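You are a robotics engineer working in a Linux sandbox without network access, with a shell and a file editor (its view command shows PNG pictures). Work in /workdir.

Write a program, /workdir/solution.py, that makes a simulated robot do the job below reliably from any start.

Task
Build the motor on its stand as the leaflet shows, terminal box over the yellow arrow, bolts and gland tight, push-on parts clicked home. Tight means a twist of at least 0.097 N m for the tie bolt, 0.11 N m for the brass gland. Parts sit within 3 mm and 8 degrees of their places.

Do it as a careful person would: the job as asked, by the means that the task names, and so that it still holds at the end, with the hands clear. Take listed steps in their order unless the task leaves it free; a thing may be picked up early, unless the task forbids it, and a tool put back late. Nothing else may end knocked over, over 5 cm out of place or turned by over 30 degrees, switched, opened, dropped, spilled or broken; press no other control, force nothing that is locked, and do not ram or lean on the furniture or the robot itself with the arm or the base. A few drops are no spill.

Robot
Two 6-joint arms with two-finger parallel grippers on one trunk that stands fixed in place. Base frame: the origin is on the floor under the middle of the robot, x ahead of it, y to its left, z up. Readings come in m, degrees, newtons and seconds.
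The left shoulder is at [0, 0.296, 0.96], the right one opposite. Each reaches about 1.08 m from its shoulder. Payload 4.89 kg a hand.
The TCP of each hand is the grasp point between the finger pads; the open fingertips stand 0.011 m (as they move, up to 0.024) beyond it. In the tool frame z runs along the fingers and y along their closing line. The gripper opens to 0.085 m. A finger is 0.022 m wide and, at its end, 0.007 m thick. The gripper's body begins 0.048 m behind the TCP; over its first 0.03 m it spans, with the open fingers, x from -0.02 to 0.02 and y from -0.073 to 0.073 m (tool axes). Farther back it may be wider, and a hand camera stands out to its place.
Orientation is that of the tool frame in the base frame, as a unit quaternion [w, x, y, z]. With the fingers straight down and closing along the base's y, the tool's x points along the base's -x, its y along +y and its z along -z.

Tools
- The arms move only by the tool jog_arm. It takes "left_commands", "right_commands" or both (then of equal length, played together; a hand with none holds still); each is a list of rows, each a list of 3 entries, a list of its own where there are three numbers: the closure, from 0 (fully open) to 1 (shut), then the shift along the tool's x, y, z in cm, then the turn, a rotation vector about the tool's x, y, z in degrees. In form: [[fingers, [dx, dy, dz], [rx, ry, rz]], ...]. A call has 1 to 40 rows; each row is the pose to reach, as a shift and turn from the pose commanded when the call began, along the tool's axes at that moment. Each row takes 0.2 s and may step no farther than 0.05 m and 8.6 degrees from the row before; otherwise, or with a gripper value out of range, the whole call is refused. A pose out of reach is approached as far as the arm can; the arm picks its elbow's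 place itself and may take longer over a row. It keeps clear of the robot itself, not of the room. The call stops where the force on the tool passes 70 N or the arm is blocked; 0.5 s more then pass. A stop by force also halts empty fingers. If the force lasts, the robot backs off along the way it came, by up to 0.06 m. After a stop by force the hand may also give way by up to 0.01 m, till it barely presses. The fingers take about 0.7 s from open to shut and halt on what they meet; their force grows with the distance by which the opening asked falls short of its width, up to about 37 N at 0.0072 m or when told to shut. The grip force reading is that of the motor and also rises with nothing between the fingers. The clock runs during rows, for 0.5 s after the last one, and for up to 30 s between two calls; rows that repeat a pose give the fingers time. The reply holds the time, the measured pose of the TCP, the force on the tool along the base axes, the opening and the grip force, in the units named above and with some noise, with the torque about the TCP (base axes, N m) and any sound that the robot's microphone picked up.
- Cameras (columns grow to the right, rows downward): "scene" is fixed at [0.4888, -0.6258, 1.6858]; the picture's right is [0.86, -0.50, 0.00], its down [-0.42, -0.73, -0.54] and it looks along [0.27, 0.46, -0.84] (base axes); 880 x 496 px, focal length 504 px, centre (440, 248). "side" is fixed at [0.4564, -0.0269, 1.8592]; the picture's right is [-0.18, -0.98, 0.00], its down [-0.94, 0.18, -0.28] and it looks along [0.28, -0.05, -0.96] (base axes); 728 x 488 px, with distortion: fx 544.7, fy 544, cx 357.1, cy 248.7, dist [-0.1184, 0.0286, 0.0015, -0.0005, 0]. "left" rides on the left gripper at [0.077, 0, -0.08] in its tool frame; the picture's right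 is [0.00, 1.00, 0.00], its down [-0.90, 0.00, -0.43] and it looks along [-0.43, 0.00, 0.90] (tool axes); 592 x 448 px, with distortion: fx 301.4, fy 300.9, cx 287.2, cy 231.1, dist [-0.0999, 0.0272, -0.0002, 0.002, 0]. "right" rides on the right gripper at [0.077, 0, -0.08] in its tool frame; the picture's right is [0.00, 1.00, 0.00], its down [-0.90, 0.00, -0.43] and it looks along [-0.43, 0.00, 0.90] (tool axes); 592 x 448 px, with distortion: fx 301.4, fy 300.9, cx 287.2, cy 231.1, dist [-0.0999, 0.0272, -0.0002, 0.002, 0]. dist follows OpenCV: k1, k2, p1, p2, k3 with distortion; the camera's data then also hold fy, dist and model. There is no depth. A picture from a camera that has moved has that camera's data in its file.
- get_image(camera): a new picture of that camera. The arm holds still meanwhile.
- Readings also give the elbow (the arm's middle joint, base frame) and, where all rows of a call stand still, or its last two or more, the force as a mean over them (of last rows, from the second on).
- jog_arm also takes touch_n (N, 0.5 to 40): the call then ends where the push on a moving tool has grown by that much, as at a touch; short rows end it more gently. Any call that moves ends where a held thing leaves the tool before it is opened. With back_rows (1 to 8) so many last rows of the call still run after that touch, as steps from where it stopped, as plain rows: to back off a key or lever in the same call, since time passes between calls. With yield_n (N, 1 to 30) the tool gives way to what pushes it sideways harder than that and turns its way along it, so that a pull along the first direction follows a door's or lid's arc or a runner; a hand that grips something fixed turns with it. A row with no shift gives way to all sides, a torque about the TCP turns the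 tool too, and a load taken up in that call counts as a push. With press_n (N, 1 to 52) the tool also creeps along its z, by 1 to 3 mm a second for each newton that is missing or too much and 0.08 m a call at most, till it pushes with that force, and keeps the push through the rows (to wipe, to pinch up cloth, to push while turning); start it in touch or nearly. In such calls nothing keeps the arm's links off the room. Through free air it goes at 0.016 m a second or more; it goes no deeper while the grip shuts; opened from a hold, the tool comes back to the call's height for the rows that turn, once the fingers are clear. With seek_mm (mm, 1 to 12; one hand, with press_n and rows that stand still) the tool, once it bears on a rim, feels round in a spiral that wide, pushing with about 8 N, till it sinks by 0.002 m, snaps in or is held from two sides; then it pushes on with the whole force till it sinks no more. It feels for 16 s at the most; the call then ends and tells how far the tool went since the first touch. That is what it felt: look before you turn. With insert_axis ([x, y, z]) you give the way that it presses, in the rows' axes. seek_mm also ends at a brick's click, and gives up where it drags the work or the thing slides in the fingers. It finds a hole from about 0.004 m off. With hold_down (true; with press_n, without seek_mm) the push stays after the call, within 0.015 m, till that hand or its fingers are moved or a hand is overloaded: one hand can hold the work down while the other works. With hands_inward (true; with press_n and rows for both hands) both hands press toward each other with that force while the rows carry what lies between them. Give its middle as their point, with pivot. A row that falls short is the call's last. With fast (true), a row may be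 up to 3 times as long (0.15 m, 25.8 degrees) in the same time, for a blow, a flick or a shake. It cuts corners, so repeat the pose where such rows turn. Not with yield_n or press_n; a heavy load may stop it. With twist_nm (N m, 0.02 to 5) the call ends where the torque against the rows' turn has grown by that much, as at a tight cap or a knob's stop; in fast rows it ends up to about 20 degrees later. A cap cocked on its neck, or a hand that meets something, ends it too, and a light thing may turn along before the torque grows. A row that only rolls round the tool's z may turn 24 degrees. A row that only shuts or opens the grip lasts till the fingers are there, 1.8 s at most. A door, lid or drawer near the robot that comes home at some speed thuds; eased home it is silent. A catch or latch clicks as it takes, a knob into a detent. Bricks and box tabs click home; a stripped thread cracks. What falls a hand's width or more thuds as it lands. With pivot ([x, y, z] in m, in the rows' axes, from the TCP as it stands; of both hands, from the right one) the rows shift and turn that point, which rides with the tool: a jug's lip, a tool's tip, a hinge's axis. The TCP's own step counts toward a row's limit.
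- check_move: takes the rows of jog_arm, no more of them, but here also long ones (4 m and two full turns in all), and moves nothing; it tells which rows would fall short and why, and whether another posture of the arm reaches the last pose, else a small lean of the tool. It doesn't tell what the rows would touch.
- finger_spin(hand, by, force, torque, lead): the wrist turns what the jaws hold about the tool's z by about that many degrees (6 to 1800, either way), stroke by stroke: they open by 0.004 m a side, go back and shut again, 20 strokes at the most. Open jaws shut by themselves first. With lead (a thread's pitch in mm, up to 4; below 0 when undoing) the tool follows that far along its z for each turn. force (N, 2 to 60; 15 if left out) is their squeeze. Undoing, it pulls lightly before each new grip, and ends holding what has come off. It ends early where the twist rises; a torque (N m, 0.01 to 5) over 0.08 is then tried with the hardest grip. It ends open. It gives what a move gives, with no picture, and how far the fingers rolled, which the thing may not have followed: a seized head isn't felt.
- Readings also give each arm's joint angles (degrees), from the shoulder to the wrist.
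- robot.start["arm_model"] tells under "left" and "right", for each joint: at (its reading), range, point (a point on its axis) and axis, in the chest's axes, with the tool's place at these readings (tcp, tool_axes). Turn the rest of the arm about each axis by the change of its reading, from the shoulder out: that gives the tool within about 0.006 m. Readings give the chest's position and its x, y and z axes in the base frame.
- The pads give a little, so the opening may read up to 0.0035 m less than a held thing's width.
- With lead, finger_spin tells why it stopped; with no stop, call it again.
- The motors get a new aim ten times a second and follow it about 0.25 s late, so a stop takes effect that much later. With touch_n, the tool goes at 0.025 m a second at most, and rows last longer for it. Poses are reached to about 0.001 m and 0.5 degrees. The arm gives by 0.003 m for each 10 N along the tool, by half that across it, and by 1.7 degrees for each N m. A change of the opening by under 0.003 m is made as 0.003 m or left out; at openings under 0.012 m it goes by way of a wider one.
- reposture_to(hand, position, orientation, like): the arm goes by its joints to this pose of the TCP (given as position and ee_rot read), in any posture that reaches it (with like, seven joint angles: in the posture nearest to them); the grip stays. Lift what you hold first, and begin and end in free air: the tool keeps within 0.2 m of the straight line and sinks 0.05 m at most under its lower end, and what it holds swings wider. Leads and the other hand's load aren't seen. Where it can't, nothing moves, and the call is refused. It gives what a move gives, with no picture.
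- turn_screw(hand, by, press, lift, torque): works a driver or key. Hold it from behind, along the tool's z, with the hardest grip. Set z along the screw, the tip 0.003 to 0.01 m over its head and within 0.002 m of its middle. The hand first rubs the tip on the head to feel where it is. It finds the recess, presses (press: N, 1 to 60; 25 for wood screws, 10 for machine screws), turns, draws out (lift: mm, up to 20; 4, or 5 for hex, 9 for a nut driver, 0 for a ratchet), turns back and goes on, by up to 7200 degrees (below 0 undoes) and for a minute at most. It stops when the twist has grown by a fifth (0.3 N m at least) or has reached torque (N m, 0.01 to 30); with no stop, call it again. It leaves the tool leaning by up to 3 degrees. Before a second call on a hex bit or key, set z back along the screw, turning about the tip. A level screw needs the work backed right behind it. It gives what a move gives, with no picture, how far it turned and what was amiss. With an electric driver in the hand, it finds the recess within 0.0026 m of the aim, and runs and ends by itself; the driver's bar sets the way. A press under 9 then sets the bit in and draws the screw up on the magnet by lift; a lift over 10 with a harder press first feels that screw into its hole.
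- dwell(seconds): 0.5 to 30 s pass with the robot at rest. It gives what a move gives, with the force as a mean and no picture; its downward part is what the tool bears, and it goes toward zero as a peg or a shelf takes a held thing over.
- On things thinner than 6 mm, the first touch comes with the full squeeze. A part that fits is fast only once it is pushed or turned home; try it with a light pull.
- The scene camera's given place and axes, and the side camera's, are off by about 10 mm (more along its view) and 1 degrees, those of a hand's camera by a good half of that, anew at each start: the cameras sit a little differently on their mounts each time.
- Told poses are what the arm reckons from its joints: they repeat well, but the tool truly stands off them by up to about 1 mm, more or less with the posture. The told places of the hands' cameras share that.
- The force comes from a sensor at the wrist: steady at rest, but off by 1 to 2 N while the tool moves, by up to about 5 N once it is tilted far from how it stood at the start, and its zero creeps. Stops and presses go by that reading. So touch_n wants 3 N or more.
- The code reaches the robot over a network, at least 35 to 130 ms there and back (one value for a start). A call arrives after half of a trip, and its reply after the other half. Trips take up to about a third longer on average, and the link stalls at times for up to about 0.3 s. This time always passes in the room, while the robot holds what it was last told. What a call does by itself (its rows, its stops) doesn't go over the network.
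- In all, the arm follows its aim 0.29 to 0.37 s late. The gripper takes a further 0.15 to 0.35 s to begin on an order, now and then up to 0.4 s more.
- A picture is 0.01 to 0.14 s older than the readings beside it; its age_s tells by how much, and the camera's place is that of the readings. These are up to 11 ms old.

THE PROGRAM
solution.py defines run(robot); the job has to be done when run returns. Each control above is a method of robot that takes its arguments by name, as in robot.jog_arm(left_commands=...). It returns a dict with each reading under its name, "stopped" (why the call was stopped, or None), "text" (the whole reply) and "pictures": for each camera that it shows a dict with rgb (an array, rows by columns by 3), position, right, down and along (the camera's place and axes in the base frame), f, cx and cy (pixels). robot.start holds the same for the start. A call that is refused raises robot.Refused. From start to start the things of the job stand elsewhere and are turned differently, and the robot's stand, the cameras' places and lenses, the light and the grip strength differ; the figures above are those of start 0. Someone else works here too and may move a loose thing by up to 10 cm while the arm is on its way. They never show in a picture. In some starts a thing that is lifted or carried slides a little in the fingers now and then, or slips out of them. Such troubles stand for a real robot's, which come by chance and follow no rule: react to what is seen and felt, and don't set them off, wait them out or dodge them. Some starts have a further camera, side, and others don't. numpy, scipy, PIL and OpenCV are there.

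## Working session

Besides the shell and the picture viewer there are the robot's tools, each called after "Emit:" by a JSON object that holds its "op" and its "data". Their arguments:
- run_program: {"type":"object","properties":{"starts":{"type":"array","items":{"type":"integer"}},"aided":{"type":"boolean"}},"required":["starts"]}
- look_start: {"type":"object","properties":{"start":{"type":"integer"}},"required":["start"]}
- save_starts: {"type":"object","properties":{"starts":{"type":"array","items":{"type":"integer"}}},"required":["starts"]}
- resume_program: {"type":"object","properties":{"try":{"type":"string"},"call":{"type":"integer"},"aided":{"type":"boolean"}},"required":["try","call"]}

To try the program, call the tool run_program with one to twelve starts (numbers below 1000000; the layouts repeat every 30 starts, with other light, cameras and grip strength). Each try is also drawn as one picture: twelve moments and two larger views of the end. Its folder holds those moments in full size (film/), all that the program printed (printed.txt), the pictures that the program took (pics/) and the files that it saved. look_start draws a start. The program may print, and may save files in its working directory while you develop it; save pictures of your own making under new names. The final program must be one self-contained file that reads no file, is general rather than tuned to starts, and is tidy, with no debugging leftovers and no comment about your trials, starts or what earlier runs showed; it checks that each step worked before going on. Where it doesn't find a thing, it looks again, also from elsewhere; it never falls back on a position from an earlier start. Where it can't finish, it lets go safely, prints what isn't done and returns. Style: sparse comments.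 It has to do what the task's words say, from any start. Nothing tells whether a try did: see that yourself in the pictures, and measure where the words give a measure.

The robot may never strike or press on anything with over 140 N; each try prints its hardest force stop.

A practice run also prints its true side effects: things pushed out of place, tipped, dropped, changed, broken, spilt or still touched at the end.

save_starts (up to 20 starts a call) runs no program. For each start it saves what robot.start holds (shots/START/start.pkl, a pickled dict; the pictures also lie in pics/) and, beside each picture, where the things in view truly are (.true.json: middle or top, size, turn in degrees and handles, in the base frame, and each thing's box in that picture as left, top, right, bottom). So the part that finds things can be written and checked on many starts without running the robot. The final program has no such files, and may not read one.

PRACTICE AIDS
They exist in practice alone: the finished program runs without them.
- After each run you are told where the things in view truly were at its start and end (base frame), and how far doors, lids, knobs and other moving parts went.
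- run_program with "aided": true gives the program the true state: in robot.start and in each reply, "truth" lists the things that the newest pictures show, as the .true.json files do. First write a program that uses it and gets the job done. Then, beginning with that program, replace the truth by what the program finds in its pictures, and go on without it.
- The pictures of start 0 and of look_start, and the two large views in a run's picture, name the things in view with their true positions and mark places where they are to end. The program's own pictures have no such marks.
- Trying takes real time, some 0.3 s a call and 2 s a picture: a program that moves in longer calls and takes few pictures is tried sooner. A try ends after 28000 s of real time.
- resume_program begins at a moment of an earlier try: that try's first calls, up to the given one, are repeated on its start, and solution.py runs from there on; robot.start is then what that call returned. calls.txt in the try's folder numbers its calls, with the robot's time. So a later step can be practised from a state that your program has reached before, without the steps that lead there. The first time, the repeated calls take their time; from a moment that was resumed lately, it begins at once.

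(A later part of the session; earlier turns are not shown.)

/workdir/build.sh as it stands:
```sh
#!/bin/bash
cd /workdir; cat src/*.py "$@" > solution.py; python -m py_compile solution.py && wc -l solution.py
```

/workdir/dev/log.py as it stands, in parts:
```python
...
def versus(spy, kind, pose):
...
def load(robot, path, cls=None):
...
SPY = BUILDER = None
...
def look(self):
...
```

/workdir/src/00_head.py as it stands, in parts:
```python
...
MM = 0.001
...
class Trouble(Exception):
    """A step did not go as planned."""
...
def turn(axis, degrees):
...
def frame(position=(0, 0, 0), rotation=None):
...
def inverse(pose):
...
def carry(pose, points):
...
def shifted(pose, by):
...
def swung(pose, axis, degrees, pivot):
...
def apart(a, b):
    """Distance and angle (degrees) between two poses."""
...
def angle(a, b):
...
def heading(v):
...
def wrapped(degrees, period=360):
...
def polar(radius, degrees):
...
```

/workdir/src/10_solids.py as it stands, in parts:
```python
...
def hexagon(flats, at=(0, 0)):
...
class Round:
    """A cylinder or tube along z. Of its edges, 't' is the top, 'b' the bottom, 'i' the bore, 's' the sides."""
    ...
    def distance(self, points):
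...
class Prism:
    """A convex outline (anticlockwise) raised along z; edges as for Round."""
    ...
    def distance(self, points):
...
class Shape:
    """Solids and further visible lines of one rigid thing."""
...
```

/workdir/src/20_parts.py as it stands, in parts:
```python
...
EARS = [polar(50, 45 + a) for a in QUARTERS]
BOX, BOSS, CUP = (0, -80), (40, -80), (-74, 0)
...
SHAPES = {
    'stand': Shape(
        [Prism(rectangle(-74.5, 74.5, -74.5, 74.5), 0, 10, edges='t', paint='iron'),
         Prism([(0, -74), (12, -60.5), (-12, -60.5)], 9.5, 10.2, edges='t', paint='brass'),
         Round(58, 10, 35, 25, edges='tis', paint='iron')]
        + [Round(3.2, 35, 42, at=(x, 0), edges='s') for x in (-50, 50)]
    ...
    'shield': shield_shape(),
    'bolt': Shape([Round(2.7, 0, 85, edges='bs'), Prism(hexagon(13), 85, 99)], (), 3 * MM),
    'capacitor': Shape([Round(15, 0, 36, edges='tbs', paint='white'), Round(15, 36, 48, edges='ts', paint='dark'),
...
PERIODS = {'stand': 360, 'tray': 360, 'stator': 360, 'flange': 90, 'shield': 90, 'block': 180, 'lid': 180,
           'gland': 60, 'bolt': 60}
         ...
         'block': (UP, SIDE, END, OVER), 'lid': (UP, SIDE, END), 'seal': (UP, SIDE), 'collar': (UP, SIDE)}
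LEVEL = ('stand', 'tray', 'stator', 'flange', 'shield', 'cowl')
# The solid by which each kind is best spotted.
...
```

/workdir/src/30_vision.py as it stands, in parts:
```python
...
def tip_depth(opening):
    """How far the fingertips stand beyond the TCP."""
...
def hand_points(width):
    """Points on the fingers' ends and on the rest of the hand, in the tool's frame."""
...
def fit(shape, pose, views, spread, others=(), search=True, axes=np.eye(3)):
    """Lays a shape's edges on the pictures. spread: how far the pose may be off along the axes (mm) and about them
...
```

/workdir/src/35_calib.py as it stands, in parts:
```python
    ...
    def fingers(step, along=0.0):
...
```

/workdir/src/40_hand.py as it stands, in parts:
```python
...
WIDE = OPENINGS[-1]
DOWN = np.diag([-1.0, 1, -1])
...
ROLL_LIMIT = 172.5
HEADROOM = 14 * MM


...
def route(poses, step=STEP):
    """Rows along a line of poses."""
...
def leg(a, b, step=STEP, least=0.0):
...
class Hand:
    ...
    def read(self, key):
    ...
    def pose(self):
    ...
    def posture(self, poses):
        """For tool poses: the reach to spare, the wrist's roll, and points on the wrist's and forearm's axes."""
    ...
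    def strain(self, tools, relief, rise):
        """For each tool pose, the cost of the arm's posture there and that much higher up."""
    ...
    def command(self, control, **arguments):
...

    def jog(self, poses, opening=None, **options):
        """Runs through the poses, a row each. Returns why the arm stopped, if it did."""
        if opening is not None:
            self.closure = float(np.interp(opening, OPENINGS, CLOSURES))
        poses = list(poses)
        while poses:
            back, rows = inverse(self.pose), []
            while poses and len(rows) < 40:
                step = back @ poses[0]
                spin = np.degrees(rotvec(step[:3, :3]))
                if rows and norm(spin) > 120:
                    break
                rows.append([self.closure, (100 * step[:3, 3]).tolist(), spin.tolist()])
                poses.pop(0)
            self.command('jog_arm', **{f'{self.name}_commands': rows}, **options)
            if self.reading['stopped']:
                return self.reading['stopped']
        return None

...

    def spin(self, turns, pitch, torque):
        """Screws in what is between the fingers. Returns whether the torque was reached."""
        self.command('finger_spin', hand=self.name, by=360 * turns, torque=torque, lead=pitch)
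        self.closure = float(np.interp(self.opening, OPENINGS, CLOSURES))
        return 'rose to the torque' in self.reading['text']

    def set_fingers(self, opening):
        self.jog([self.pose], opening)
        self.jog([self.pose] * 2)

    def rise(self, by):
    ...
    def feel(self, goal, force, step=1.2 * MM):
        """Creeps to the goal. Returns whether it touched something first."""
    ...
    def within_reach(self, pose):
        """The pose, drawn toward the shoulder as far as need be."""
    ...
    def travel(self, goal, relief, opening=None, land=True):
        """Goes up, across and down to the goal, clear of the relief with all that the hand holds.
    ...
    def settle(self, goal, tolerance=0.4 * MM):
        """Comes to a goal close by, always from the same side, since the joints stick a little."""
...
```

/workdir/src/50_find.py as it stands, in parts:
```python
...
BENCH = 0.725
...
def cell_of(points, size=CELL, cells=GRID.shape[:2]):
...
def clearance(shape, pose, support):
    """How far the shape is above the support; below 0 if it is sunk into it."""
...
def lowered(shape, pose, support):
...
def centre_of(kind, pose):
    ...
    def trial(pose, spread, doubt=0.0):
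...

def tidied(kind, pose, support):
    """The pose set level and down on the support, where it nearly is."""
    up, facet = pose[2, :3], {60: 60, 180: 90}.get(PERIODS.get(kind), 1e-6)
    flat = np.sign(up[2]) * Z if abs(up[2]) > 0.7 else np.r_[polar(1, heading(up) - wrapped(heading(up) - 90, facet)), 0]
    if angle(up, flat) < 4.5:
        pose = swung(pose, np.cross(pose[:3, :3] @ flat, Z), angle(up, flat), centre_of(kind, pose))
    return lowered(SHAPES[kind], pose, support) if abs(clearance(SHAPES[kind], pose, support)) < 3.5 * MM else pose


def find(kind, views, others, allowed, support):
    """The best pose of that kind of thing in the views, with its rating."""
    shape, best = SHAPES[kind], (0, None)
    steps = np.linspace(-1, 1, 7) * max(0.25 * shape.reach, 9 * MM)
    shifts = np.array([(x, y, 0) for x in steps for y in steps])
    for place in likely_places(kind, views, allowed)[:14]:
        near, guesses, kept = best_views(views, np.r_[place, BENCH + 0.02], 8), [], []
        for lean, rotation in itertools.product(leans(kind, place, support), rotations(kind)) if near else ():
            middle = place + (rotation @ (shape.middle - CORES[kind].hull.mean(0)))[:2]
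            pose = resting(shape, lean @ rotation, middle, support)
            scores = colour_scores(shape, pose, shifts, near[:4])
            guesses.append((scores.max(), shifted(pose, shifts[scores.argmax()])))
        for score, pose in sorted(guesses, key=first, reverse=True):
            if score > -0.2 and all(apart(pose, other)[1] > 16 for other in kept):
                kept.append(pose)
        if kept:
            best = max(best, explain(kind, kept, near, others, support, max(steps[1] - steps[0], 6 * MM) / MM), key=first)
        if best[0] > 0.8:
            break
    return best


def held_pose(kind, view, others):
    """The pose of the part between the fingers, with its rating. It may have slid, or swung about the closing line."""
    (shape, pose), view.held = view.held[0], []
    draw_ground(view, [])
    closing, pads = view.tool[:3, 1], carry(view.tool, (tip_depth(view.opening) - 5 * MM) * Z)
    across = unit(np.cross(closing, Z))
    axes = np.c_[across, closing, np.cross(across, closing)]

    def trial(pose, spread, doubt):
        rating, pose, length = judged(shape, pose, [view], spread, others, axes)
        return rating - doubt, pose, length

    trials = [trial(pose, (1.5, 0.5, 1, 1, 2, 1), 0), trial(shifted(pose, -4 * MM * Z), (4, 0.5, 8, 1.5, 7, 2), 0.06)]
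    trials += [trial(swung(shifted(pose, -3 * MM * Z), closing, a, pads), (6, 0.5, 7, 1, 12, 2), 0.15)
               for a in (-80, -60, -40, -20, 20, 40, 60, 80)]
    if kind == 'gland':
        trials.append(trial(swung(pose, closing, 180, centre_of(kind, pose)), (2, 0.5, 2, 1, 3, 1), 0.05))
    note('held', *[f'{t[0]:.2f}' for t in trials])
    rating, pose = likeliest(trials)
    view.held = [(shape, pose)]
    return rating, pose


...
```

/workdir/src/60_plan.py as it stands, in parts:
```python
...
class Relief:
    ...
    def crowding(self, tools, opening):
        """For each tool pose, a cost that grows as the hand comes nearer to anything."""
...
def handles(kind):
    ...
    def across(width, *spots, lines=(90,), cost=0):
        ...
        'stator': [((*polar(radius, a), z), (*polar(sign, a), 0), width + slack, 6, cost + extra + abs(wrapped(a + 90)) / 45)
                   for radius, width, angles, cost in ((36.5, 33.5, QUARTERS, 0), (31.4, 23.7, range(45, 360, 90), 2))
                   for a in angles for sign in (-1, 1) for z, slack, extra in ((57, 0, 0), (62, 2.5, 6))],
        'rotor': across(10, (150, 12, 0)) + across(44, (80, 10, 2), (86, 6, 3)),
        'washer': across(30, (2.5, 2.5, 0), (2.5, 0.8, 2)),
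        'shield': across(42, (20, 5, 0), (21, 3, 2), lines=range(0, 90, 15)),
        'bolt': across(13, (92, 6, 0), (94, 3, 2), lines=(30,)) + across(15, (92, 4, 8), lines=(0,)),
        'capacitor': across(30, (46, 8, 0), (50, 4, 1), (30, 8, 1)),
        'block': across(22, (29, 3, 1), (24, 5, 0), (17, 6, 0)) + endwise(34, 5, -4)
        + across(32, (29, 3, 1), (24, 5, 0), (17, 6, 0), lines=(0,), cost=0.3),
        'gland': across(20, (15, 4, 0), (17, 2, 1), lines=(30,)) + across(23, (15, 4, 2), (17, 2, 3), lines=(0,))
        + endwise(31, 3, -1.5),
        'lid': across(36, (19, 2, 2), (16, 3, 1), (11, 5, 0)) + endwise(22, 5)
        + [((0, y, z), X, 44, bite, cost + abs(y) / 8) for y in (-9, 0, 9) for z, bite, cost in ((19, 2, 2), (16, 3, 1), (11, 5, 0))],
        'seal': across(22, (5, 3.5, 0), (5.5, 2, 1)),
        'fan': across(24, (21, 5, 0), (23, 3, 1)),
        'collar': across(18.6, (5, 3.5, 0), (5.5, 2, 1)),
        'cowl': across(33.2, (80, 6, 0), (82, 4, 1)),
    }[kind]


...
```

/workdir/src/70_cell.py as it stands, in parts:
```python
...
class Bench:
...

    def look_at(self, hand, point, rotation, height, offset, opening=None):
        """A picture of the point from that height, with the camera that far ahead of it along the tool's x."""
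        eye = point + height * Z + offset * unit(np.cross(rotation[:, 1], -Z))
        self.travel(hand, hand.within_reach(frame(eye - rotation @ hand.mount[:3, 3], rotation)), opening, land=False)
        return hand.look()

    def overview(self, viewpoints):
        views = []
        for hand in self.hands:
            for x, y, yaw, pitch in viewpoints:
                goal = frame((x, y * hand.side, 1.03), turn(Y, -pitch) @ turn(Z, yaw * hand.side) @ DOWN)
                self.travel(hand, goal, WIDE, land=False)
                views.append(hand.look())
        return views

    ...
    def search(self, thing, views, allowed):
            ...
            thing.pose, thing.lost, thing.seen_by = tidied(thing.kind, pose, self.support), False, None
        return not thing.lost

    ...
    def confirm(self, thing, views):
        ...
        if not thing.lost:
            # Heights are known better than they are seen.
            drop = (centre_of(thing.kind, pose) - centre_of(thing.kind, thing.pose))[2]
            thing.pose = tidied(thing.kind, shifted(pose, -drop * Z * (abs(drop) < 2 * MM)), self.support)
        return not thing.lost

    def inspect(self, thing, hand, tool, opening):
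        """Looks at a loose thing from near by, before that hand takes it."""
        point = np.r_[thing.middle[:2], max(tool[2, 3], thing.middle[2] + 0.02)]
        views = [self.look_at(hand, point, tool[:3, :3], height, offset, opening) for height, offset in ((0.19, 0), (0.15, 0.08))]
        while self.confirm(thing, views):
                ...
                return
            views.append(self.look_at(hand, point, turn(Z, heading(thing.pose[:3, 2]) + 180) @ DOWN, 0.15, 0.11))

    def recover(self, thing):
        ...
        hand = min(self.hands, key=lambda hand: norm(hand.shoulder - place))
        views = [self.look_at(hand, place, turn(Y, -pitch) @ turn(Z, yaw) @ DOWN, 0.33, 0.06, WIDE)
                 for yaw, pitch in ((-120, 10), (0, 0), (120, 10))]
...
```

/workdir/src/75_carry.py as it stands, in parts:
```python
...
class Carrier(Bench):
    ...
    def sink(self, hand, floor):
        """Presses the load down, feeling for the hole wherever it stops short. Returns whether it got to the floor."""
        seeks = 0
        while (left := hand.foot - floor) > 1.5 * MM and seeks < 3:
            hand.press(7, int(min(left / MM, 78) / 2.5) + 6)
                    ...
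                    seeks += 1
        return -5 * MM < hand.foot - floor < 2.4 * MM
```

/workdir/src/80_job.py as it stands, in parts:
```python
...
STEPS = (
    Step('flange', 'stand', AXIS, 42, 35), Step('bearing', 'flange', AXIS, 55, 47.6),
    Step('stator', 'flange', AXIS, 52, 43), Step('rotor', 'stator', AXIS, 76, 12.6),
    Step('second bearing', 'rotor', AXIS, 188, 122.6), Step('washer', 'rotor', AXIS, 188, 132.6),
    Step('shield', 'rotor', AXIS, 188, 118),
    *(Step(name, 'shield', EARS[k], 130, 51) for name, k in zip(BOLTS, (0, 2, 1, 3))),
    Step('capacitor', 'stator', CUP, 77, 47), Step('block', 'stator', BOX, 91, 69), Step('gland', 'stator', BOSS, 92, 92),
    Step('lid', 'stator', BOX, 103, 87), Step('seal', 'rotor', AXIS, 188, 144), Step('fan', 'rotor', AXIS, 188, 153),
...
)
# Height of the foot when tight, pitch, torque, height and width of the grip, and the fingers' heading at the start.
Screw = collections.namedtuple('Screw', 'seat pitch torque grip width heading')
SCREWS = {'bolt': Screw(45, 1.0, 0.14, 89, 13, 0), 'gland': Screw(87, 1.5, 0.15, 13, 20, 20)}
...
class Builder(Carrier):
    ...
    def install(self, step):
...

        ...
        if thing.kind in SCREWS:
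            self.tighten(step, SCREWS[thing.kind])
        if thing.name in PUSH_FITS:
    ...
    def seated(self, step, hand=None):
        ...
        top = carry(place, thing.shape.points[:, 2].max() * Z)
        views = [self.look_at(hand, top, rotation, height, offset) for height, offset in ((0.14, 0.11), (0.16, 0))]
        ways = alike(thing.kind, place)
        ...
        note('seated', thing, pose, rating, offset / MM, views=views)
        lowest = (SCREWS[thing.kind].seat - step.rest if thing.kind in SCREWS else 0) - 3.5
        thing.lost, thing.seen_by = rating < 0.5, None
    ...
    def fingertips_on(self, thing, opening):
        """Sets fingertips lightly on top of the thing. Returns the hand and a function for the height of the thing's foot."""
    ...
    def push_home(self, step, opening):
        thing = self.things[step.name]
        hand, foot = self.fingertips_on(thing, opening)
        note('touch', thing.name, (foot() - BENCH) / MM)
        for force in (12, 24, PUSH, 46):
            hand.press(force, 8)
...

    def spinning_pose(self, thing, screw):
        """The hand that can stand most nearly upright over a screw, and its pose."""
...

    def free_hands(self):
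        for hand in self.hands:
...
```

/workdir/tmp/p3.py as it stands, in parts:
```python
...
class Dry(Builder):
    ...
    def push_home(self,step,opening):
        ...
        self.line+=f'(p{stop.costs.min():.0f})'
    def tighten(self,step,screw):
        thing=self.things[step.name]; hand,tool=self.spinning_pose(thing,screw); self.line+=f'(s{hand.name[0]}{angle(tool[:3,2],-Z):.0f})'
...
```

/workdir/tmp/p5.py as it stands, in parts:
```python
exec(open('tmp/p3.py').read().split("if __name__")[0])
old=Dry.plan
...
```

View /workdir/tmp/a.png

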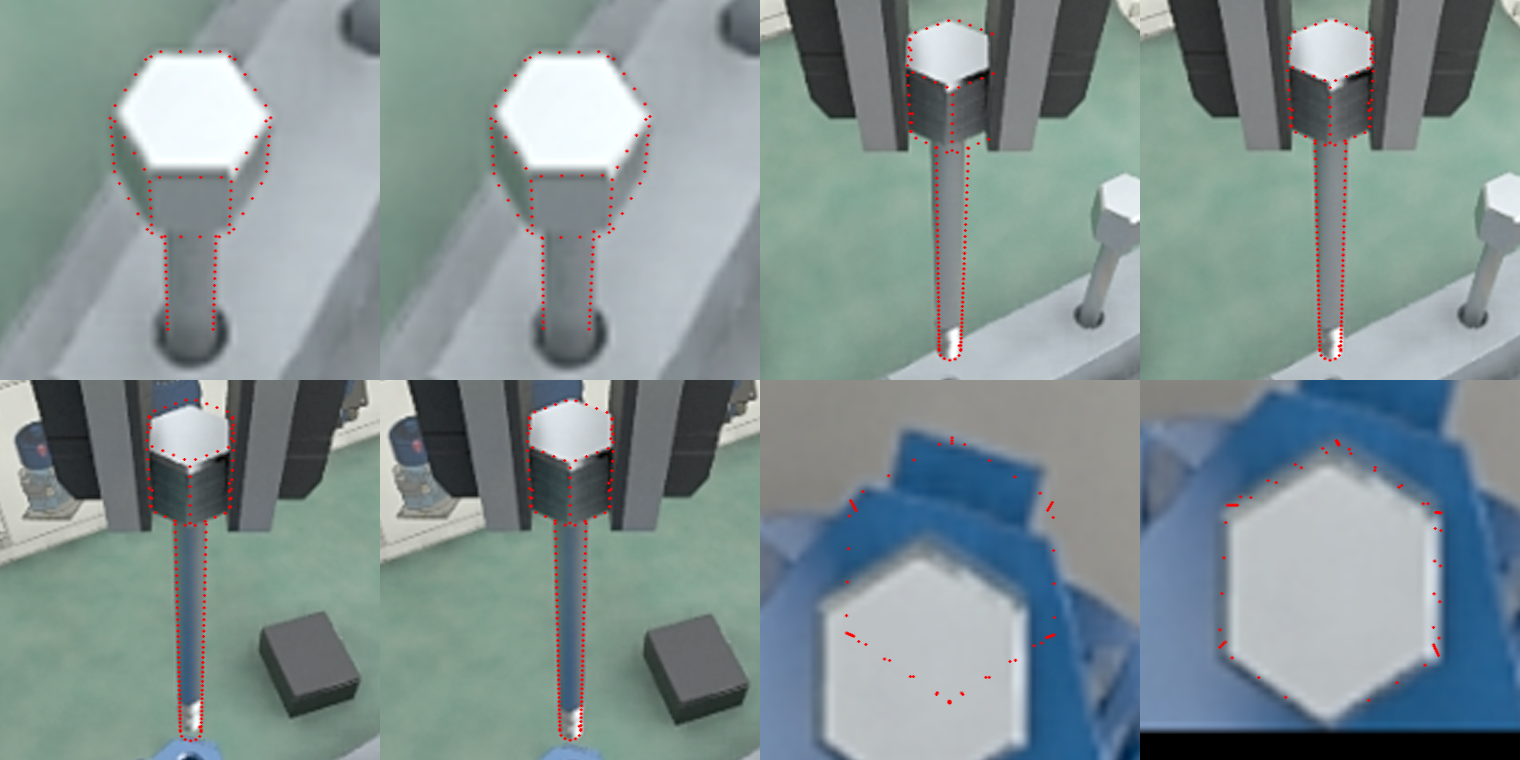

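View /workdir/runs/024_start17/film.png

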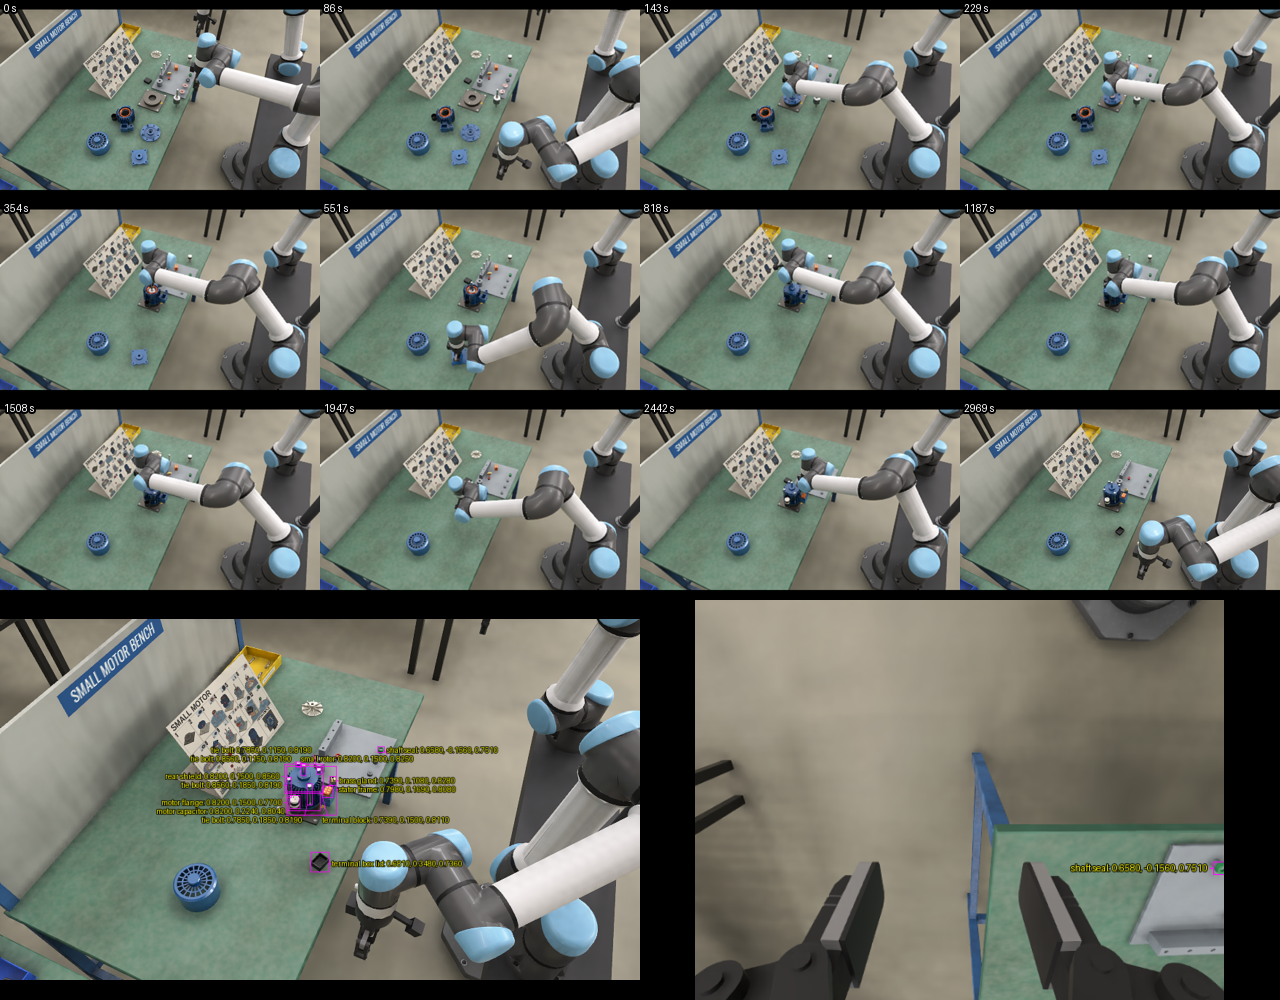

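```bash
cd /workdir; ls runs/024_start17/state*; grep -A1 "DONE 8" runs/024_start17/log.txt; cat > dev/strip.py <<'E'
def run(robot):
    spy, b = load(robot, '/workdir/runs/024_start17/STATE', Builder)
    global BUILDER; BUILDER = b
    thing, screw = b.things['first bolt'], SCREWS['bolt']
    hand, tool = b.spinning_pose(thing, screw)
    above = shifted(tool, 0.02 * Z)
    b.travel(hand, above, 0.025); hand.settle(above); hand.feel(tool, 5, 3 * MM)
    def tq(tag): print(tag, np.round(hand.read('wrist_torque'), 3).tolist(), hand.read('force'), round(hand.opening / MM, 1), hand.reading['stopped'], versus(spy, 'bolt', thing.pose)[-60:], hand.reading['text'].partition('heard')[2])
    for _ in range(2): hand.jog([hand.pose] * 4); tq('open')
    hand.set_fingers(0); tq('shut')
    for k in range(16):
        hand.jog(leg(hand.pose, swung(hand.pose, Z, -4, hand.pose[:3, 3]))); hand.jog([hand.pose] * 3); tq(k)
    hand.set_fingers(0.025); hand.jog(leg(hand.pose, tool))
    for torque in (0.3, 0.6, 1.5):
        hand.command('finger_spin', hand=hand.name, by=200, torque=torque, lead=0.1); print(hand.reading['text'][-200:]); hand.look(); tq(torque)
E
N=$(grep -A1 "DONE 8" runs/024_start17/log.txt | grep saved | awk '{print $3}'); sed -i "s/STATE/state$N.pkl/" dev/strip.py; ./build.sh dev/log.py dev/strip.py; echo $N
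```

```text
runs/024_start17/state111.pkl
runs/024_start17/state142.pkl
runs/024_start17/state171.pkl
runs/024_start17/state210.pkl
runs/024_start17/state253.pkl
runs/024_start17/state298.pkl
runs/024_start17/state361.pkl
runs/024_start17/state424.pkl
runs/024_start17/state495.pkl
runs/024_start17/state561.pkl
runs/024_start17/state688.pkl
runs/024_start17/state70.pkl
runs/024_start17/state730.pkl
runs/024_start17/state776.pkl
   # DONE 8
   # saved 361
1933 solution.py
361
```

Emit:
{"op": "resume_program", "data": {"try": "024_start17", "call": 361, "aided": true}}

```text
start 17: the program ran to its end; ended at 1076 s after 50 calls; force stops 0; side effects: fm bolt0 is still touched; picture: runs/025_start17/film.png
truly, at the start (base frame, m): motor flange middle [0.73, 0.379, 0.735], turned 180.0 degrees; stator frame middle [0.921, 0.374, 0.765], turned -158.0 degrees; rear shield middle [0.722, 0.547, 0.738], turned 30.0 degrees; small rotor middle [0.657, 0.133, 0.813], turned -43.0 degrees; sealed bearing middle [0.658, 0.019, 0.752], turned -90.0 degrees; sealed bearing middle [0.658, -0.041, 0.752], turned -90.0 degrees; preload washer middle [0.658, -0.101, 0.749], turned -90.0 degrees; shaft seal middle [0.658, -0.156, 0.751], turned -90.0 degrees; motor capacitor middle [0.717, -0.312, 0.753], turned 3.0 degrees; terminal block middle [0.777, -0.18, 0.752], turned -67.0 degrees; tie bolt middle [0.843, -0.06, 0.784], turned -90.0 degrees; tie bolt middle [0.843, -0.108, 0.784], turned -90.0 degrees; tie bolt middle [0.843, -0.156, 0.784], turned -90.0 degrees; tie bolt middle [0.843, -0.204, 0.784], turned -90.0 degrees; brass gland middle [0.805, -0.112, 0.745], turned -62.0 degrees; terminal box lid middle [0.922, 0.006, 0.736], turned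 168.0 degrees
truly, at the end (base frame, m): motor flange middle [0.813, 0.149, 0.774], turned -172.0 degrees; stator frame middle [0.787, 0.162, 0.812], turned -82.0 degrees; rear shield middle [0.81, 0.143, 0.86], turned 8.0 degrees; small rotor middle [0.811, 0.145, 0.829], turned -36.0 degrees; sealed bearing middle [0.813, 0.149, 0.782], turned -61.0 degrees; sealed bearing middle [0.81, 0.144, 0.856], turned -15.0 degrees; preload washer middle [0.81, 0.143, 0.864], turned -54.0 degrees; shaft seal middle [0.658, -0.156, 0.751], turned -90.0 degrees; motor capacitor middle [0.717, -0.312, 0.753], turned 3.0 degrees; terminal block middle [0.777, -0.18, 0.752], turned -67.0 degrees; tie bolt middle [0.851, 0.116, 0.822], turned 155.0 degrees; tie bolt middle [0.843, -0.108, 0.784], turned -90.0 degrees; tie bolt middle [0.843, -0.156, 0.784], turned -90.0 degrees; tie bolt middle [0.843, -0.204, 0.784], turned -90.0 degrees; brass gland middle [0.805, -0.112, 0.745], turned -62.0 degrees; terminal box lid middle [0.922, 0.006, 0.736], turned 168.0 degrees
0 yaw 15.5/171.0 true [855. 114. 819.] [ 45. 144.] 
3 [0.02, -0.07, -0.07] [-0.5 -0.2  0.1] 13.5 None  tilt 0.0/0 yaw 15.5/172.0 true [855. 114. 819.] [ 45. 144.] 
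4 [-0.07, -0.03, -0.03] [ 0.1  0.2 -0.2] 13.3 None  tilt 0.0/0 yaw 15.5/173.0 true [855. 114. 819.] [ 45. 144.] 
5 [0.0, -0.05, 0.08] [-0.1  0.2  0.3] 13.3 None  tilt 0.0/0 yaw 15.5/172.0 true [855. 114. 819.] [ 45. 144.] 
6 [-0.06, -0.13, 0.06] [-0.2 -0.2  0. ] 13.3 None  tilt 0.0/0 yaw 15.5/169.0 true [855. 114. 819.] [ 45. 144.] 
7 [-0.02, -0.13, 0.16] [-0.7  0.1  0.5] 13.3 None  tilt 0.0/0 yaw 15.5/165.0 true [855. 114. 819.] [ 45. 144.] 
8 [-0.08, -0.02, 0.13] [-0.2  0.4  0.1] 13.3 None  tilt 0.0/0 yaw 15.5/162.0 true [855. 114. 819.] [ 45. 144.] 
9 [0.0, -0.02, 0.11] [-0.3  0.5  0.2] 13.3 None  tilt 0.0/0 yaw 15.5/158.0 true [855. 114. 819.] [ 45. 144.] 
10 [-0.09, -0.07, 0.18] [-0.1  0.1  0.1] 13.5 None  tilt 0.0/0 yaw 15.5/155.0 true [855. 114. 819.] [ 45. 144.] 
11 [-0.07, -0.09, 0.16] [-0.4  0.   0. ] 13.5 None  tilt 0.0/0 yaw 15.5/152.0 true [855. 114. 819.] [ 45. 144.] 
12 [-0.1, -0.09, 0.21] [-0.6  0.  -0.5] 13.5 None  tilt 0.0/0 yaw 15.5/151.0 true [855. 114. 819.] [ 45. 144.] 
13 [-0.04, -0.08, 0.14] [-0.1  0.1 -0.6] 14.0 None  tilt 0.0/0 yaw 15.5/150.0 true [855. 114. 819.] [ 45. 144.] 
14 [0.03, -0.09, 0.17] [-0.5 -0.6  0.2] 14.3 None  tilt 0.0/0 yaw 15.5/149.0 true [855. 114. 819.] [ 45. 144.] 
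15 [0.01, -0.07, 0.15] [-0.2  0.  -0.4] 14.3 None  tilt 0.0/0 yaw 15.5/148.0 true [855. 114. 819.] [ 45. 144.] 
0, 114.0, 105.9, 90.6, -44.4]
right_elbow: [0.023, -0.3741, 1.381]
chest position: [-0.0001, 0.0, 0.96]
chest axes: [[1.0, 0.0, 0.0], [0.0, 1.0, 0.0], [0.0, 0.0, 1.0]]
fingers rolled: 200.0
strokes: 3
0.3 [-0.02, -0.14, 0.0] [-0.9  0.2  0.1] 21.6 None  tilt 0.0/0 yaw 15.5/147.0 true [855. 114. 819.] [ 45. 144.] 
t_elbow: [0.023, -0.3741, 1.381]
chest position: [-0.0001, 0.0, 0.96]
chest axes: [[1.0, 0.0, 0.0], [0.0, 1.0, 0.0], [0.0, 0.0, 1.0]]
fingers rolled: 107.0
strokes: 3
stopped: the grip shut on nothing
0.6 [0.01, -0.09, 0.01] [-0.7 -0.4  1.4] 0.0 the grip shut on nothing  tilt 0.0/4 yaw 15.5/155.0 true [851. 116. 822.] [ 47. 147.] 
[0.023, -0.3741, 1.381]
chest position: [-0.0001, 0.0, 0.96]
chest axes: [[1.0, 0.0, 0.0], [0.0, 1.0, 0.0], [0.0, 0.0, 1.0]]
fingers rolled: 0.0
strokes: 0
stopped: the jaws are shut, and hold nothing
1.5 [-0.05, -0.04, 0.02] [-0.5  0.   1.6] 0.0 the jaws are shut, and hold nothing  tilt 0.0/4 yaw 15.5/155.0 true [851. 116. 822.] [ 48. 147.]
```

```bash
cd /workdir; head -6 runs/025_start17/printed.txt | cut -c1-90; cat > tmp/ed.py <<'E'
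def edit(path,*pairs):
    p='/workdir/src/'+path if not path.startswith('dev') else '/workdir/'+path
    import glob; p=glob.glob(p+'*')[0]; s=open(p).read()
    for pair in pairs:
        if len(pair)==2:
            assert s.count(pair[0])==1,(s.count(pair[0]),pair[0]); s=s.replace(*pair)
        else:
            assert s.count(pair[0])==1,(s.count(pair[0]),pair[0]); i=s.index(pair[0]); j=s.index(pair[1],i+1) if pair[1] else len(s); s=s[:i]+pair[2]+s[j:]
    open(p,'w').write(s)
E
python - <<'E'
exec(open('tmp/ed.py').read())
edit('20',("Shape([Round(2.7, 0, 85, edges='bs'), Prism(hexagon(13), 85, 99)]","Shape([Round(2.6, 0, 85, edges='bs'), Prism(hexagon(12.8), 85, 99)]"),
 ("LEVEL = (","RINGS = ('bearing', 'washer', 'seal', 'collar')\nLEVEL = ("))
edit('40',
 ("HEADROOM = 14 * MM","HEADROOM = 14 * MM\nSTROKE = 120"),
 ('''    def jog(self, poses, opening=None, **options):
        """Runs through the poses, a row each. Returns why the arm stopped, if it did."""''',
  '''    def jog(self, poses, opening=None, origin=None, **options):
        """Runs through the poses, a row each, from where the tool is or is taken to be. Returns why it stopped, if it did."""'''),
 ("back, rows = inverse(self.pose), []","back, rows = inverse(self.pose if origin is None else origin), []"),
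 ("    def spin(","    def set_fingers",'''    def spin(self, turns, pitch):
        """Runs a screw in between upright fingers till it draws tight."""
        for _ in range(int(turns / 2) + 1):
            self.command('finger_spin', hand=self.name, by=720, torque=0.1, lead=pitch)
            if self.reading['stopped']:
                break

    def wrench(self, tool, centre, flats):
        """One stroke round an upright hexagon with the hardest grip, and back with open fingers.
        Returns whether it stuck fast, which forces the fingers apart."""
        self.jog([self.pose] * 3)
        idle, stroke, least, stuck = self.read('force'), [tool], np.inf, False
        self.set_fingers(0)
        if abs(self.opening - flats) > 4 * MM:
            self.set_fingers(flats + 9 * MM)
            raise Trouble('the fingers did not close on the hexagon')
        while len(stroke) <= STROKE / 10 and not stuck:
            give = np.clip(self.read('force') - idle, -6, 6) * (0.1, 0.1, 0) * MM
            least, centre = min(least, self.opening), centre + give
            steps = [swung(shifted(stroke[-1], give), Z, -a, centre) for a in (5, 10, 10, 10)]
            self.jog(steps, origin=stroke[-1])
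            stroke.append(steps[-1])
            stuck = least < flats + 0.9 * MM and self.opening > least + 0.7 * MM
            note('wrench', len(stroke), self.opening / MM, self.read('wrist_torque')[2], self.read('force') - idle, versus(SPY, 'bolt' if flats < 0.015 else 'gland', frame(centre - 0.08 * Z))[-52:])
        self.set_fingers(flats + 9 * MM)
        self.jog(route(stroke[::-1]))
        return stuck

'''))
edit('50',
 ("def tidied","def find",'''def tidied(kind, pose, support):
    """The pose set level and down on the support, where it nearly is."""
    shape = SHAPES[kind]
    if kind in RINGS and pose[2, 2] < 0:
        pose = swung(pose, pose[:3, 0], 180, centre_of(kind, pose))
    up, facet = pose[2, :3], {60: 60, 180: 90}.get(PERIODS.get(kind), 1e-6)
    flat = np.sign(up[2]) * Z if abs(up[2]) > 0.7 else np.r_[polar(1, heading(up) - wrapped(heading(up) - 90, facet)), 0]
    hard_to_see = kind in (*RINGS, 'gland') and np.ptp(support[cell_of(carry(pose, shape.points))]) == 0
    if angle(up, flat) < (12 if hard_to_see else 4.5):
        pose = swung(pose, np.cross(pose[:3, :3] @ flat, Z), angle(up, flat), centre_of(kind, pose))
    return lowered(shape, pose, support) if abs(clearance(shape, pose, support)) < 3.5 * MM else pose


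'''),
 ("trials = [trial(pose, (1.5, 0.5, 1, 1, 2, 1), 0), trial(shifted(pose, -4 * MM * Z), (4, 0.5, 8, 1.5, 7, 2), 0.06)]",
  "trials = [trial(pose, (0.7, 0.5, 0.7, 1, 2, 1), 0), trial(shifted(pose, -4 * MM * Z), (0.5, 0.5, 8, 1.5, 7, 2), 0.06)]"),
 ("(6, 0.5, 7, 1, 12, 2), 0.15)","(6, 0.5, 7, 1, 12, 2), 0.2)"))
edit('60',
 ("'lid': across(36, (19, 2, 2), (16, 3, 1), (11, 5, 0))","'lid': across(36, (19, 2, 2), (16, 3, 1), (11, 5, 0), (6, 3, 1), (3, 2, 2))"),
 ("for y in (-9, 0, 9) for z, bite, cost in ((19, 2, 2), (16, 3, 1), (11, 5, 0))],","for y in (-9, 0, 9)\n           for z, bite, cost in ((19, 2, 2), (16, 3, 1), (11, 5, 0), (4, 2, 2))],"),
 ("'block': across(22, (29, 3, 1), (24, 5, 0), (17, 6, 0))","'block': across(22, (29, 3, 1), (24, 5, 0), (17, 6, 0), (7, 4, 1))"))
edit('70',
 ("    def look_at","    def overview",'''    def look_at(self, hand, point, rotation, distance, slant, opening=None):
        """A picture of the point from that distance, along a line slanted that many degrees from the tool's z."""
        eye = point - distance * rotation @ turn(Y, -slant) @ Z
        self.travel(hand, hand.within_reach(frame(eye - rotation @ hand.mount[:3, 3], rotation)), opening, land=False)
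        return hand.look()

'''),
 ("            # Heights are known","        return not thing.lost",'''            # Heights are known better than they are seen.
            drop = (centre_of(thing.kind, pose) - centre_of(thing.kind, thing.pose))[2]
            pose = tidied(thing.kind, shifted(pose, -drop * Z * (abs(drop) < 3.5 * MM)), self.support)
            thing.pose = fit(thing.shape, pose, views, (2, 2, 0, 0, 0, 2), others)[0]
            note('tidied', thing, thing.pose)
'''),
 ("height, offset, opening) for height, offset in ((0.19, 0), (0.15, 0.08))]","distance, slant, opening) for distance, slant in ((0.19, 3), (0.17, 31))]"),
 ("DOWN, 0.15, 0.11))","DOWN, 0.185, 36))"),
 ("DOWN, 0.33, 0.06, WIDE)","DOWN, 0.335, 15, WIDE)"))
edit('75',
 ("        seeks = 0\n","        hand.feel(shifted(hand.pose, (floor - hand.foot - 1 * MM) * Z), 6, 2 * MM)\n        note('felt', (hand.foot - floor) / MM)\n        seeks = 0\n"),
 ("return -5 * MM < hand.foot - floor < 2.4 * MM","return hand.foot - floor < 2.4 * MM"))
edit('80',
 ("CUP, 77, 47)","CUP, 77, 51)"),
 ("# Height of the foot when tight","PUSH = ",'''# The height of the foot when tight, the pitch, how high the fingertips stand on the screw, and its width across flats.
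Screw = collections.namedtuple('Screw', 'seat pitch grip flats')
SCREWS = {'bolt': Screw(45 * MM, 1.0, 89 * MM, 13 * MM), 'gland': Screw(87 * MM, 1.5, 13 * MM, 20 * MM)}
# The opening of the fingers for the push: those that push along the shaft stand astride it.
PUSH_FITS = {'lid': 0, 'seal': 14, 'fan': 14, 'collar': 14, 'cowl': 0}
'''),
 ("height, offset) for height, offset in ((0.14, 0.11), (0.16, 0))]","distance, slant) for distance, slant in ((0.175, 38), (0.16, 3))]"),
 ("(SCREWS[thing.kind].seat - step.rest if","(SCREWS[thing.kind].seat / MM - step.rest if"),
 ("    def spinning_pose","    def free_hands",'''    def turning_pose(self, thing, screw):
        """The hand and the pose from which it can best swing a stroke round the seated screw: upright, if it reaches so."""
        head, relief, options = np.r_[thing.pose[:2, 3], BENCH + screw.seat + screw.grip], self.relief(thing), []
        for lean, yaw in itertools.product((0, 8, 12, 16, 20, 25), range(0, 360, 15)):
            rotation = turn(Z, yaw) @ turn(Y, -lean) @ DOWN
            tool = frame(head + 0.15 * MM * lean * Z - rotation[:, 2] * tip_depth(screw.flats), rotation)
            stroke = np.array([swung(tool, Z, -a, head) for a in range(0, STROKE + 1, 15)])
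            cost = min(relief.crowding(stroke, screw.flats + 9 * MM).max(), 60) + lean + 30 * (lean > 0)
            options += [(cost + hand.strain(stroke, relief, 0.02).max(), hand, tool) for hand in self.hands
                        if np.abs(np.diff(hand.posture(stroke)[1])).max() < 90]
        cost, hand, tool = min(options, key=first)
        note('spin', thing.name, hand.name, cost, 'lean', angle(tool[:3, 2], -Z), 'roll', hand.posture(tool)[1])
        if cost == np.inf:
            raise Trouble(f'the {thing.name} is out of reach')
        return hand, tool

    def tighten(self, thing, screw):
        hand, tool = self.turning_pose(thing, screw)
        to_go = thing.pose[2, 3] - BENCH - screw.seat
        start = shifted(tool, to_go * Z)
        self.travel(hand, shifted(start, 0.02 * Z), screw.flats + 12 * MM)
        hand.settle(shifted(start, 0.02 * Z))
        if hand.feel(start, 5, 3 * MM) and apart(hand.pose, start)[0] > 2.5 * MM:
            hand.rise(0.025)
            raise Trouble(f'the fingers did not get round the {thing.name}')
        if angle(tool[:3, 2], -Z) < 1 and to_go > 1.5 * MM:
            hand.spin(to_go / MM / screw.pitch + 1, screw.pitch)
            hand.set_fingers(screw.flats + 9 * MM)
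            to_go = 0
        for strokes in range(int((to_go / MM / screw.pitch + 3) * 360 / STROKE)):
            start = shifted(tool, max(to_go - strokes * screw.pitch * MM * STROKE / 360, 0) * Z)
            hand.jog(leg(hand.pose, start) + [start])
            if tight := hand.wrench(start, thing.pose[:3, 3], screw.flats):
                break
        hand.rise(0.025)
        hand, foot = self.fingertips_on(thing, 0)
        thing.pose[2, 3] = foot()
        note('screwed', tight, (foot() - BENCH) / MM, versus(SPY, thing.kind, thing.pose))
        hand.rise(0.025)
        if not tight or abs(thing.pose[2, 3] - BENCH - screw.seat) > 2.2 * MM:
            raise Trouble(f'the {thing.name} is not tight')

'''),
 ("self.tighten(step, SCREWS","self.tighten(thing, SCREWS"),
 ("        hand, foot = self.fingertips_on(thing, opening)\n        note('touch'","        hand, foot = self.fingertips_on(thing, opening)\n        hand.clicked = False\n        note('touch'"))
s=open('tmp/p3.py').read()
s=s[:s.index("    def tighten")]+'''    def tighten(self,thing,screw):
        hand,tool=self.turning_pose(thing,screw); self.line+=f'(s{hand.name[0]}{angle(tool[:3,2],-Z):.0f}c{self.spun:.0f})'
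        thing.pose[2,3]=BENCH+screw.seat
        self.push_home(thing,0)
def note(*a,**k):
    if a[0]=='spin': Dry.spun=a[3]
'''+s[s.index("def dry"):]
open('tmp/p3.py','w').write(s)
E
export OMP_NUM_THREADS=1; python tmp/p3.py 2 15 17 0 | grep -oE '^[0-9]+:|!!.*!!|\w+:\S*\(s\S*' | tr '\n' ' '
```

```text
open [0.01, -0.02, 0.02] [0.  0.  0.3] 24.7 None  tilt 0.0/0 yaw 15.5/171.0 true [855. 114
open [0.03, -0.03, 0.02] [ 0.  -0.2  0.5] 24.7 None  tilt 0.0/0 yaw 15.5/171.0 true [855. 
shut [-0.02, -0.03, -0.01] [-1.9 -1.7  0.2] 14.8 None  tilt 0.0/0 yaw 15.5/171.0 true [855
0 [-0.09, -0.06, 0.03] [-0.5 -0.1  0. ] 14.8 None  tilt 0.0/0 yaw 15.5/171.0 true [855. 11
1 [-0.05, -0.1, 0.01] [-0.6  0.   0.4] 14.3 None  tilt 0.0/0 yaw 15.5/171.0 true [855. 114
2 [-0.04, -0.11, -0.02] [-0.5  0.2  0.2] 14.0 None  tilt 0.0/0 yaw 15.5/171.0 true [855. 1
2: first:r11/22>22+2(sl20c112)(p2) secon:r5/15>15(sl0c5)(p0) third:r19/30>30+7(sl8c99)(p1) fourt:r1/8>8(sl0c5)(p1) gland:r24/38>52(sl0c60)(p0) 15: first:r12/22>22+2(sl12c104)(p1) secon:r6/22>22(sl0c5)(p0) third:r20/30>30+7(sl0c6)(p1) fourt:r2/15>15(sl0c5)(p0) gland:r24/38>52(sl0c60)(p0) 17: first:l1/8>8(sl0c5)(p0) secon:l2/15>15(sl0c5)(p0) third:l6/22>22(sl0c5)(p0) fourt:r1/8>8(sl0c5)(p0) gland:l24/38>52(sl0c60)(p0) 0: first:r1/8>8(sr0c6)(p1) secon:r1/0>0(sl0c5)(p0) third:r2/15>15(sl0c6)(p1) fourt:r0/0>0(sr0c5)(p0) gland:r24/38>52(sr0c60)(p0) 
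```

```bash
cd /workdir; cat > tmp/g1.py <<'E'
exec(open('tmp/lab.py').read())
np.set_printoptions(precision=0)
base=frame((0,0,0))
def motor(upto,skip):
    return [(s.name,SHAPES[s.name.split()[-1]],frame(np.r_[s.at,45 if 'bolt' in s.name else s.rest]*MM)) for s in STEPS[:upto] if s.name!=skip]
def gap(tool,opening,M):
    P=[carry(tool,p) for p in hand_points(round(opening))]
    return min((sh.distance(carry(inverse(po),p)).min()/MM,n[:3]+'TB'[i]) for n,sh,po in M for i,p in enumerate(P))
M=motor(13,'')
for grip in (13,15,16.5):
  for opening in (20,29):
    head=np.r_[BOSS,87+grip]*MM; row=[]
    for yaw in range(0,180,15):
        R=turn(Z,yaw)@DOWN; d,n=gap(frame(head-R[:,2]*tip_depth(.02),R),opening,M); row.append(f'{d:.1f}{n}')
    print('gland',grip,opening,*row)
M=motor(11,'first bolt'); 
for k,name in ((0,'first bolt'),(1,'third bolt')):
 M=motor(11,name)
 for lean in (0,12,20):
  for grip in (89,92):
    head=np.r_[EARS[k],45+grip+0.15*lean]*MM; row=[]
    for yaw in range(0,181,15):
        R=turn(Z,yaw)@turn(Y,-lean)@DOWN; d,n=gap(frame(head-R[:,2]*tip_depth(.013),R),21,M); row.append(f'{d:.1f}{n}')
    print(name,lean,grip,*row)
E
python tmp/g1.py
```

```text
gland 13 20 -1.0fouB -1.0fouB -1.0fouB 4.2bloT 3.5bloT 3.5bloT 3.8bloT 3.5bloT 3.5bloT 4.2bloT 4.9fouB -1.0fouB
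gland 13 29 -0.4fouB -0.4fouB -0.4fouB 1.0bloT -0.1bloT 0.4bloT 2.5bloT 0.4bloT -0.1bloT 1.0bloT 3.7bloT -0.4fouB
gland 15 20 1.0fouB 1.0fouB 1.0fouB 4.2bloT 3.8bloT 4.7bloT 5.7bloT 4.7bloT 3.8bloT 4.2bloT 4.9fouB 1.0fouB
gland 15 29 1.6fouB 1.6fouB 0.9fouB 1.0bloT -0.1bloT 0.4bloT 2.5bloT 0.4bloT -0.1bloT 1.0bloT 3.7bloT 1.0fouB
gland 16.5 20 2.5fouB 2.5fouB 2.5fouB 4.2bloT 3.8bloT 4.8bloT 7.0bloT 4.8bloT 3.8bloT 4.2bloT 4.9fouB 2.5fouB
gland 16.5 29 3.1fouB 3.1fouB 0.9fouB 1.5bloT 1.1bloT 1.2bloT 2.7bloT 1.2bloT 1.1bloT 1.5bloT 3.9bloT 1.0fouB
first bolt 0 89 4.3shiT 4.3shiT 4.3shiT 4.3shiT 4.3shiT 4.3shiT 4.3shiT 4.3shiT -0.0rotB 2.1rotB -0.0rotB 4.3shiT 4.3shiT
first bolt 0 92 7.3shiT 7.3shiT 7.3shiT 7.3shiT 7.3shiT 7.3shiT 7.3shiT 5.4rotB 3.0rotB 3.6rotB 3.0rotB 5.4rotB 7.3shiT
first bolt 12 89 3.8shiT 3.8shiT 3.8shiT 3.8shiT 3.8shiT 3.8shiT 3.8shiT -2.5rotB -0.4rotB 3.5rotB 3.8shiT 3.8shiT 4.7shiT
first bolt 12 92 5.6rotB 6.8shiT 6.8shiT 6.8shiT 6.8shiT 6.8shiT 5.6rotB -1.9rotB 2.5rotB 5.3rotB 5.7rotB 6.8shiT 7.7shiT
first bolt 20 89 -2.1rotB 2.0rotB 3.5shiT 3.5shiT 3.5shiT 2.0rotB -2.1rotB -2.0rotB 1.4rotB 3.5shiT 3.5shiT 3.5shiT 5.0shiT
first bolt 20 92 0.5rotB 3.4rotB 5.5rotB 6.5shiT 5.5rotB 3.4rotB 0.5rotB -0.2rotB 3.3rotB 4.5rotB 6.5shiT 6.5shiT 7.7shiT
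third bolt 0 89 4.3shiT 4.3shiT -0.0rotB 2.1rotB -0.0rotB 4.3shiT 4.3shiT 4.3shiT 4.3shiT 4.3shiT 4.3shiT 4.3shiT 4.3shiT
third bolt 0 92 7.3shiT 5.4rotB 3.0rotB 3.6rotB 3.0rotB 5.4rotB 7.3shiT 7.3shiT 7.3shiT 7.3shiT 7.3shiT 7.3shiT 7.3shiT
third bolt 12 89 4.7shiT 3.8shiT 3.8shiT 3.5rotB -0.4rotB -2.5rotB 3.8shiT 3.8shiT 3.8shiT 3.8shiT 3.8shiT 3.8shiT 3.8shiT
third bolt 12 92 7.7shiT 6.8shiT 5.7rotB 5.3rotB 2.5rotB -1.9rotB 5.6rotB 6.8shiT 6.8shiT 6.8shiT 6.8shiT 6.8shiT 5.6rotB
third bolt 20 89 5.0shiT 3.5shiT 3.5shiT 3.5shiT 1.4rotB -2.0rotB -2.1rotB 2.0rotB 3.5shiT 3.5shiT 3.5shiT 2.0rotB -2.1rotB
third bolt 20 92 7.7shiT 6.5shiT 6.5shiT 4.5rotB 3.3rotB -0.2rotB 0.5rotB 3.4rotB 5.5rotB 6.5shiT 5.5rotB 3.4rotB 0.5rotB
```

```bash
cd /workdir; python - <<'E'
exec(open('tmp/ed.py').read())
edit('40',("STROKE = 120","STROKE = 60"))
edit('80',("1.0, 89 * MM","1.0, 92 * MM"),("1.5, 13 * MM","1.5, 16 * MM"),("(0, 8, 12, 16, 20, 25)","(0, 4, 7, 10, 13, 16)"),
("min(relief.crowding(stroke, screw.flats + 9 * MM).max(), 60) + lean","np.minimum(relief.crowding(stroke, screw.flats + 9 * MM), 20).mean() + lean"),("0.15 * MM * lean","0.1 * MM * lean"))
E
./build.sh dev/log.py
```

```text
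1962 solution.py
```

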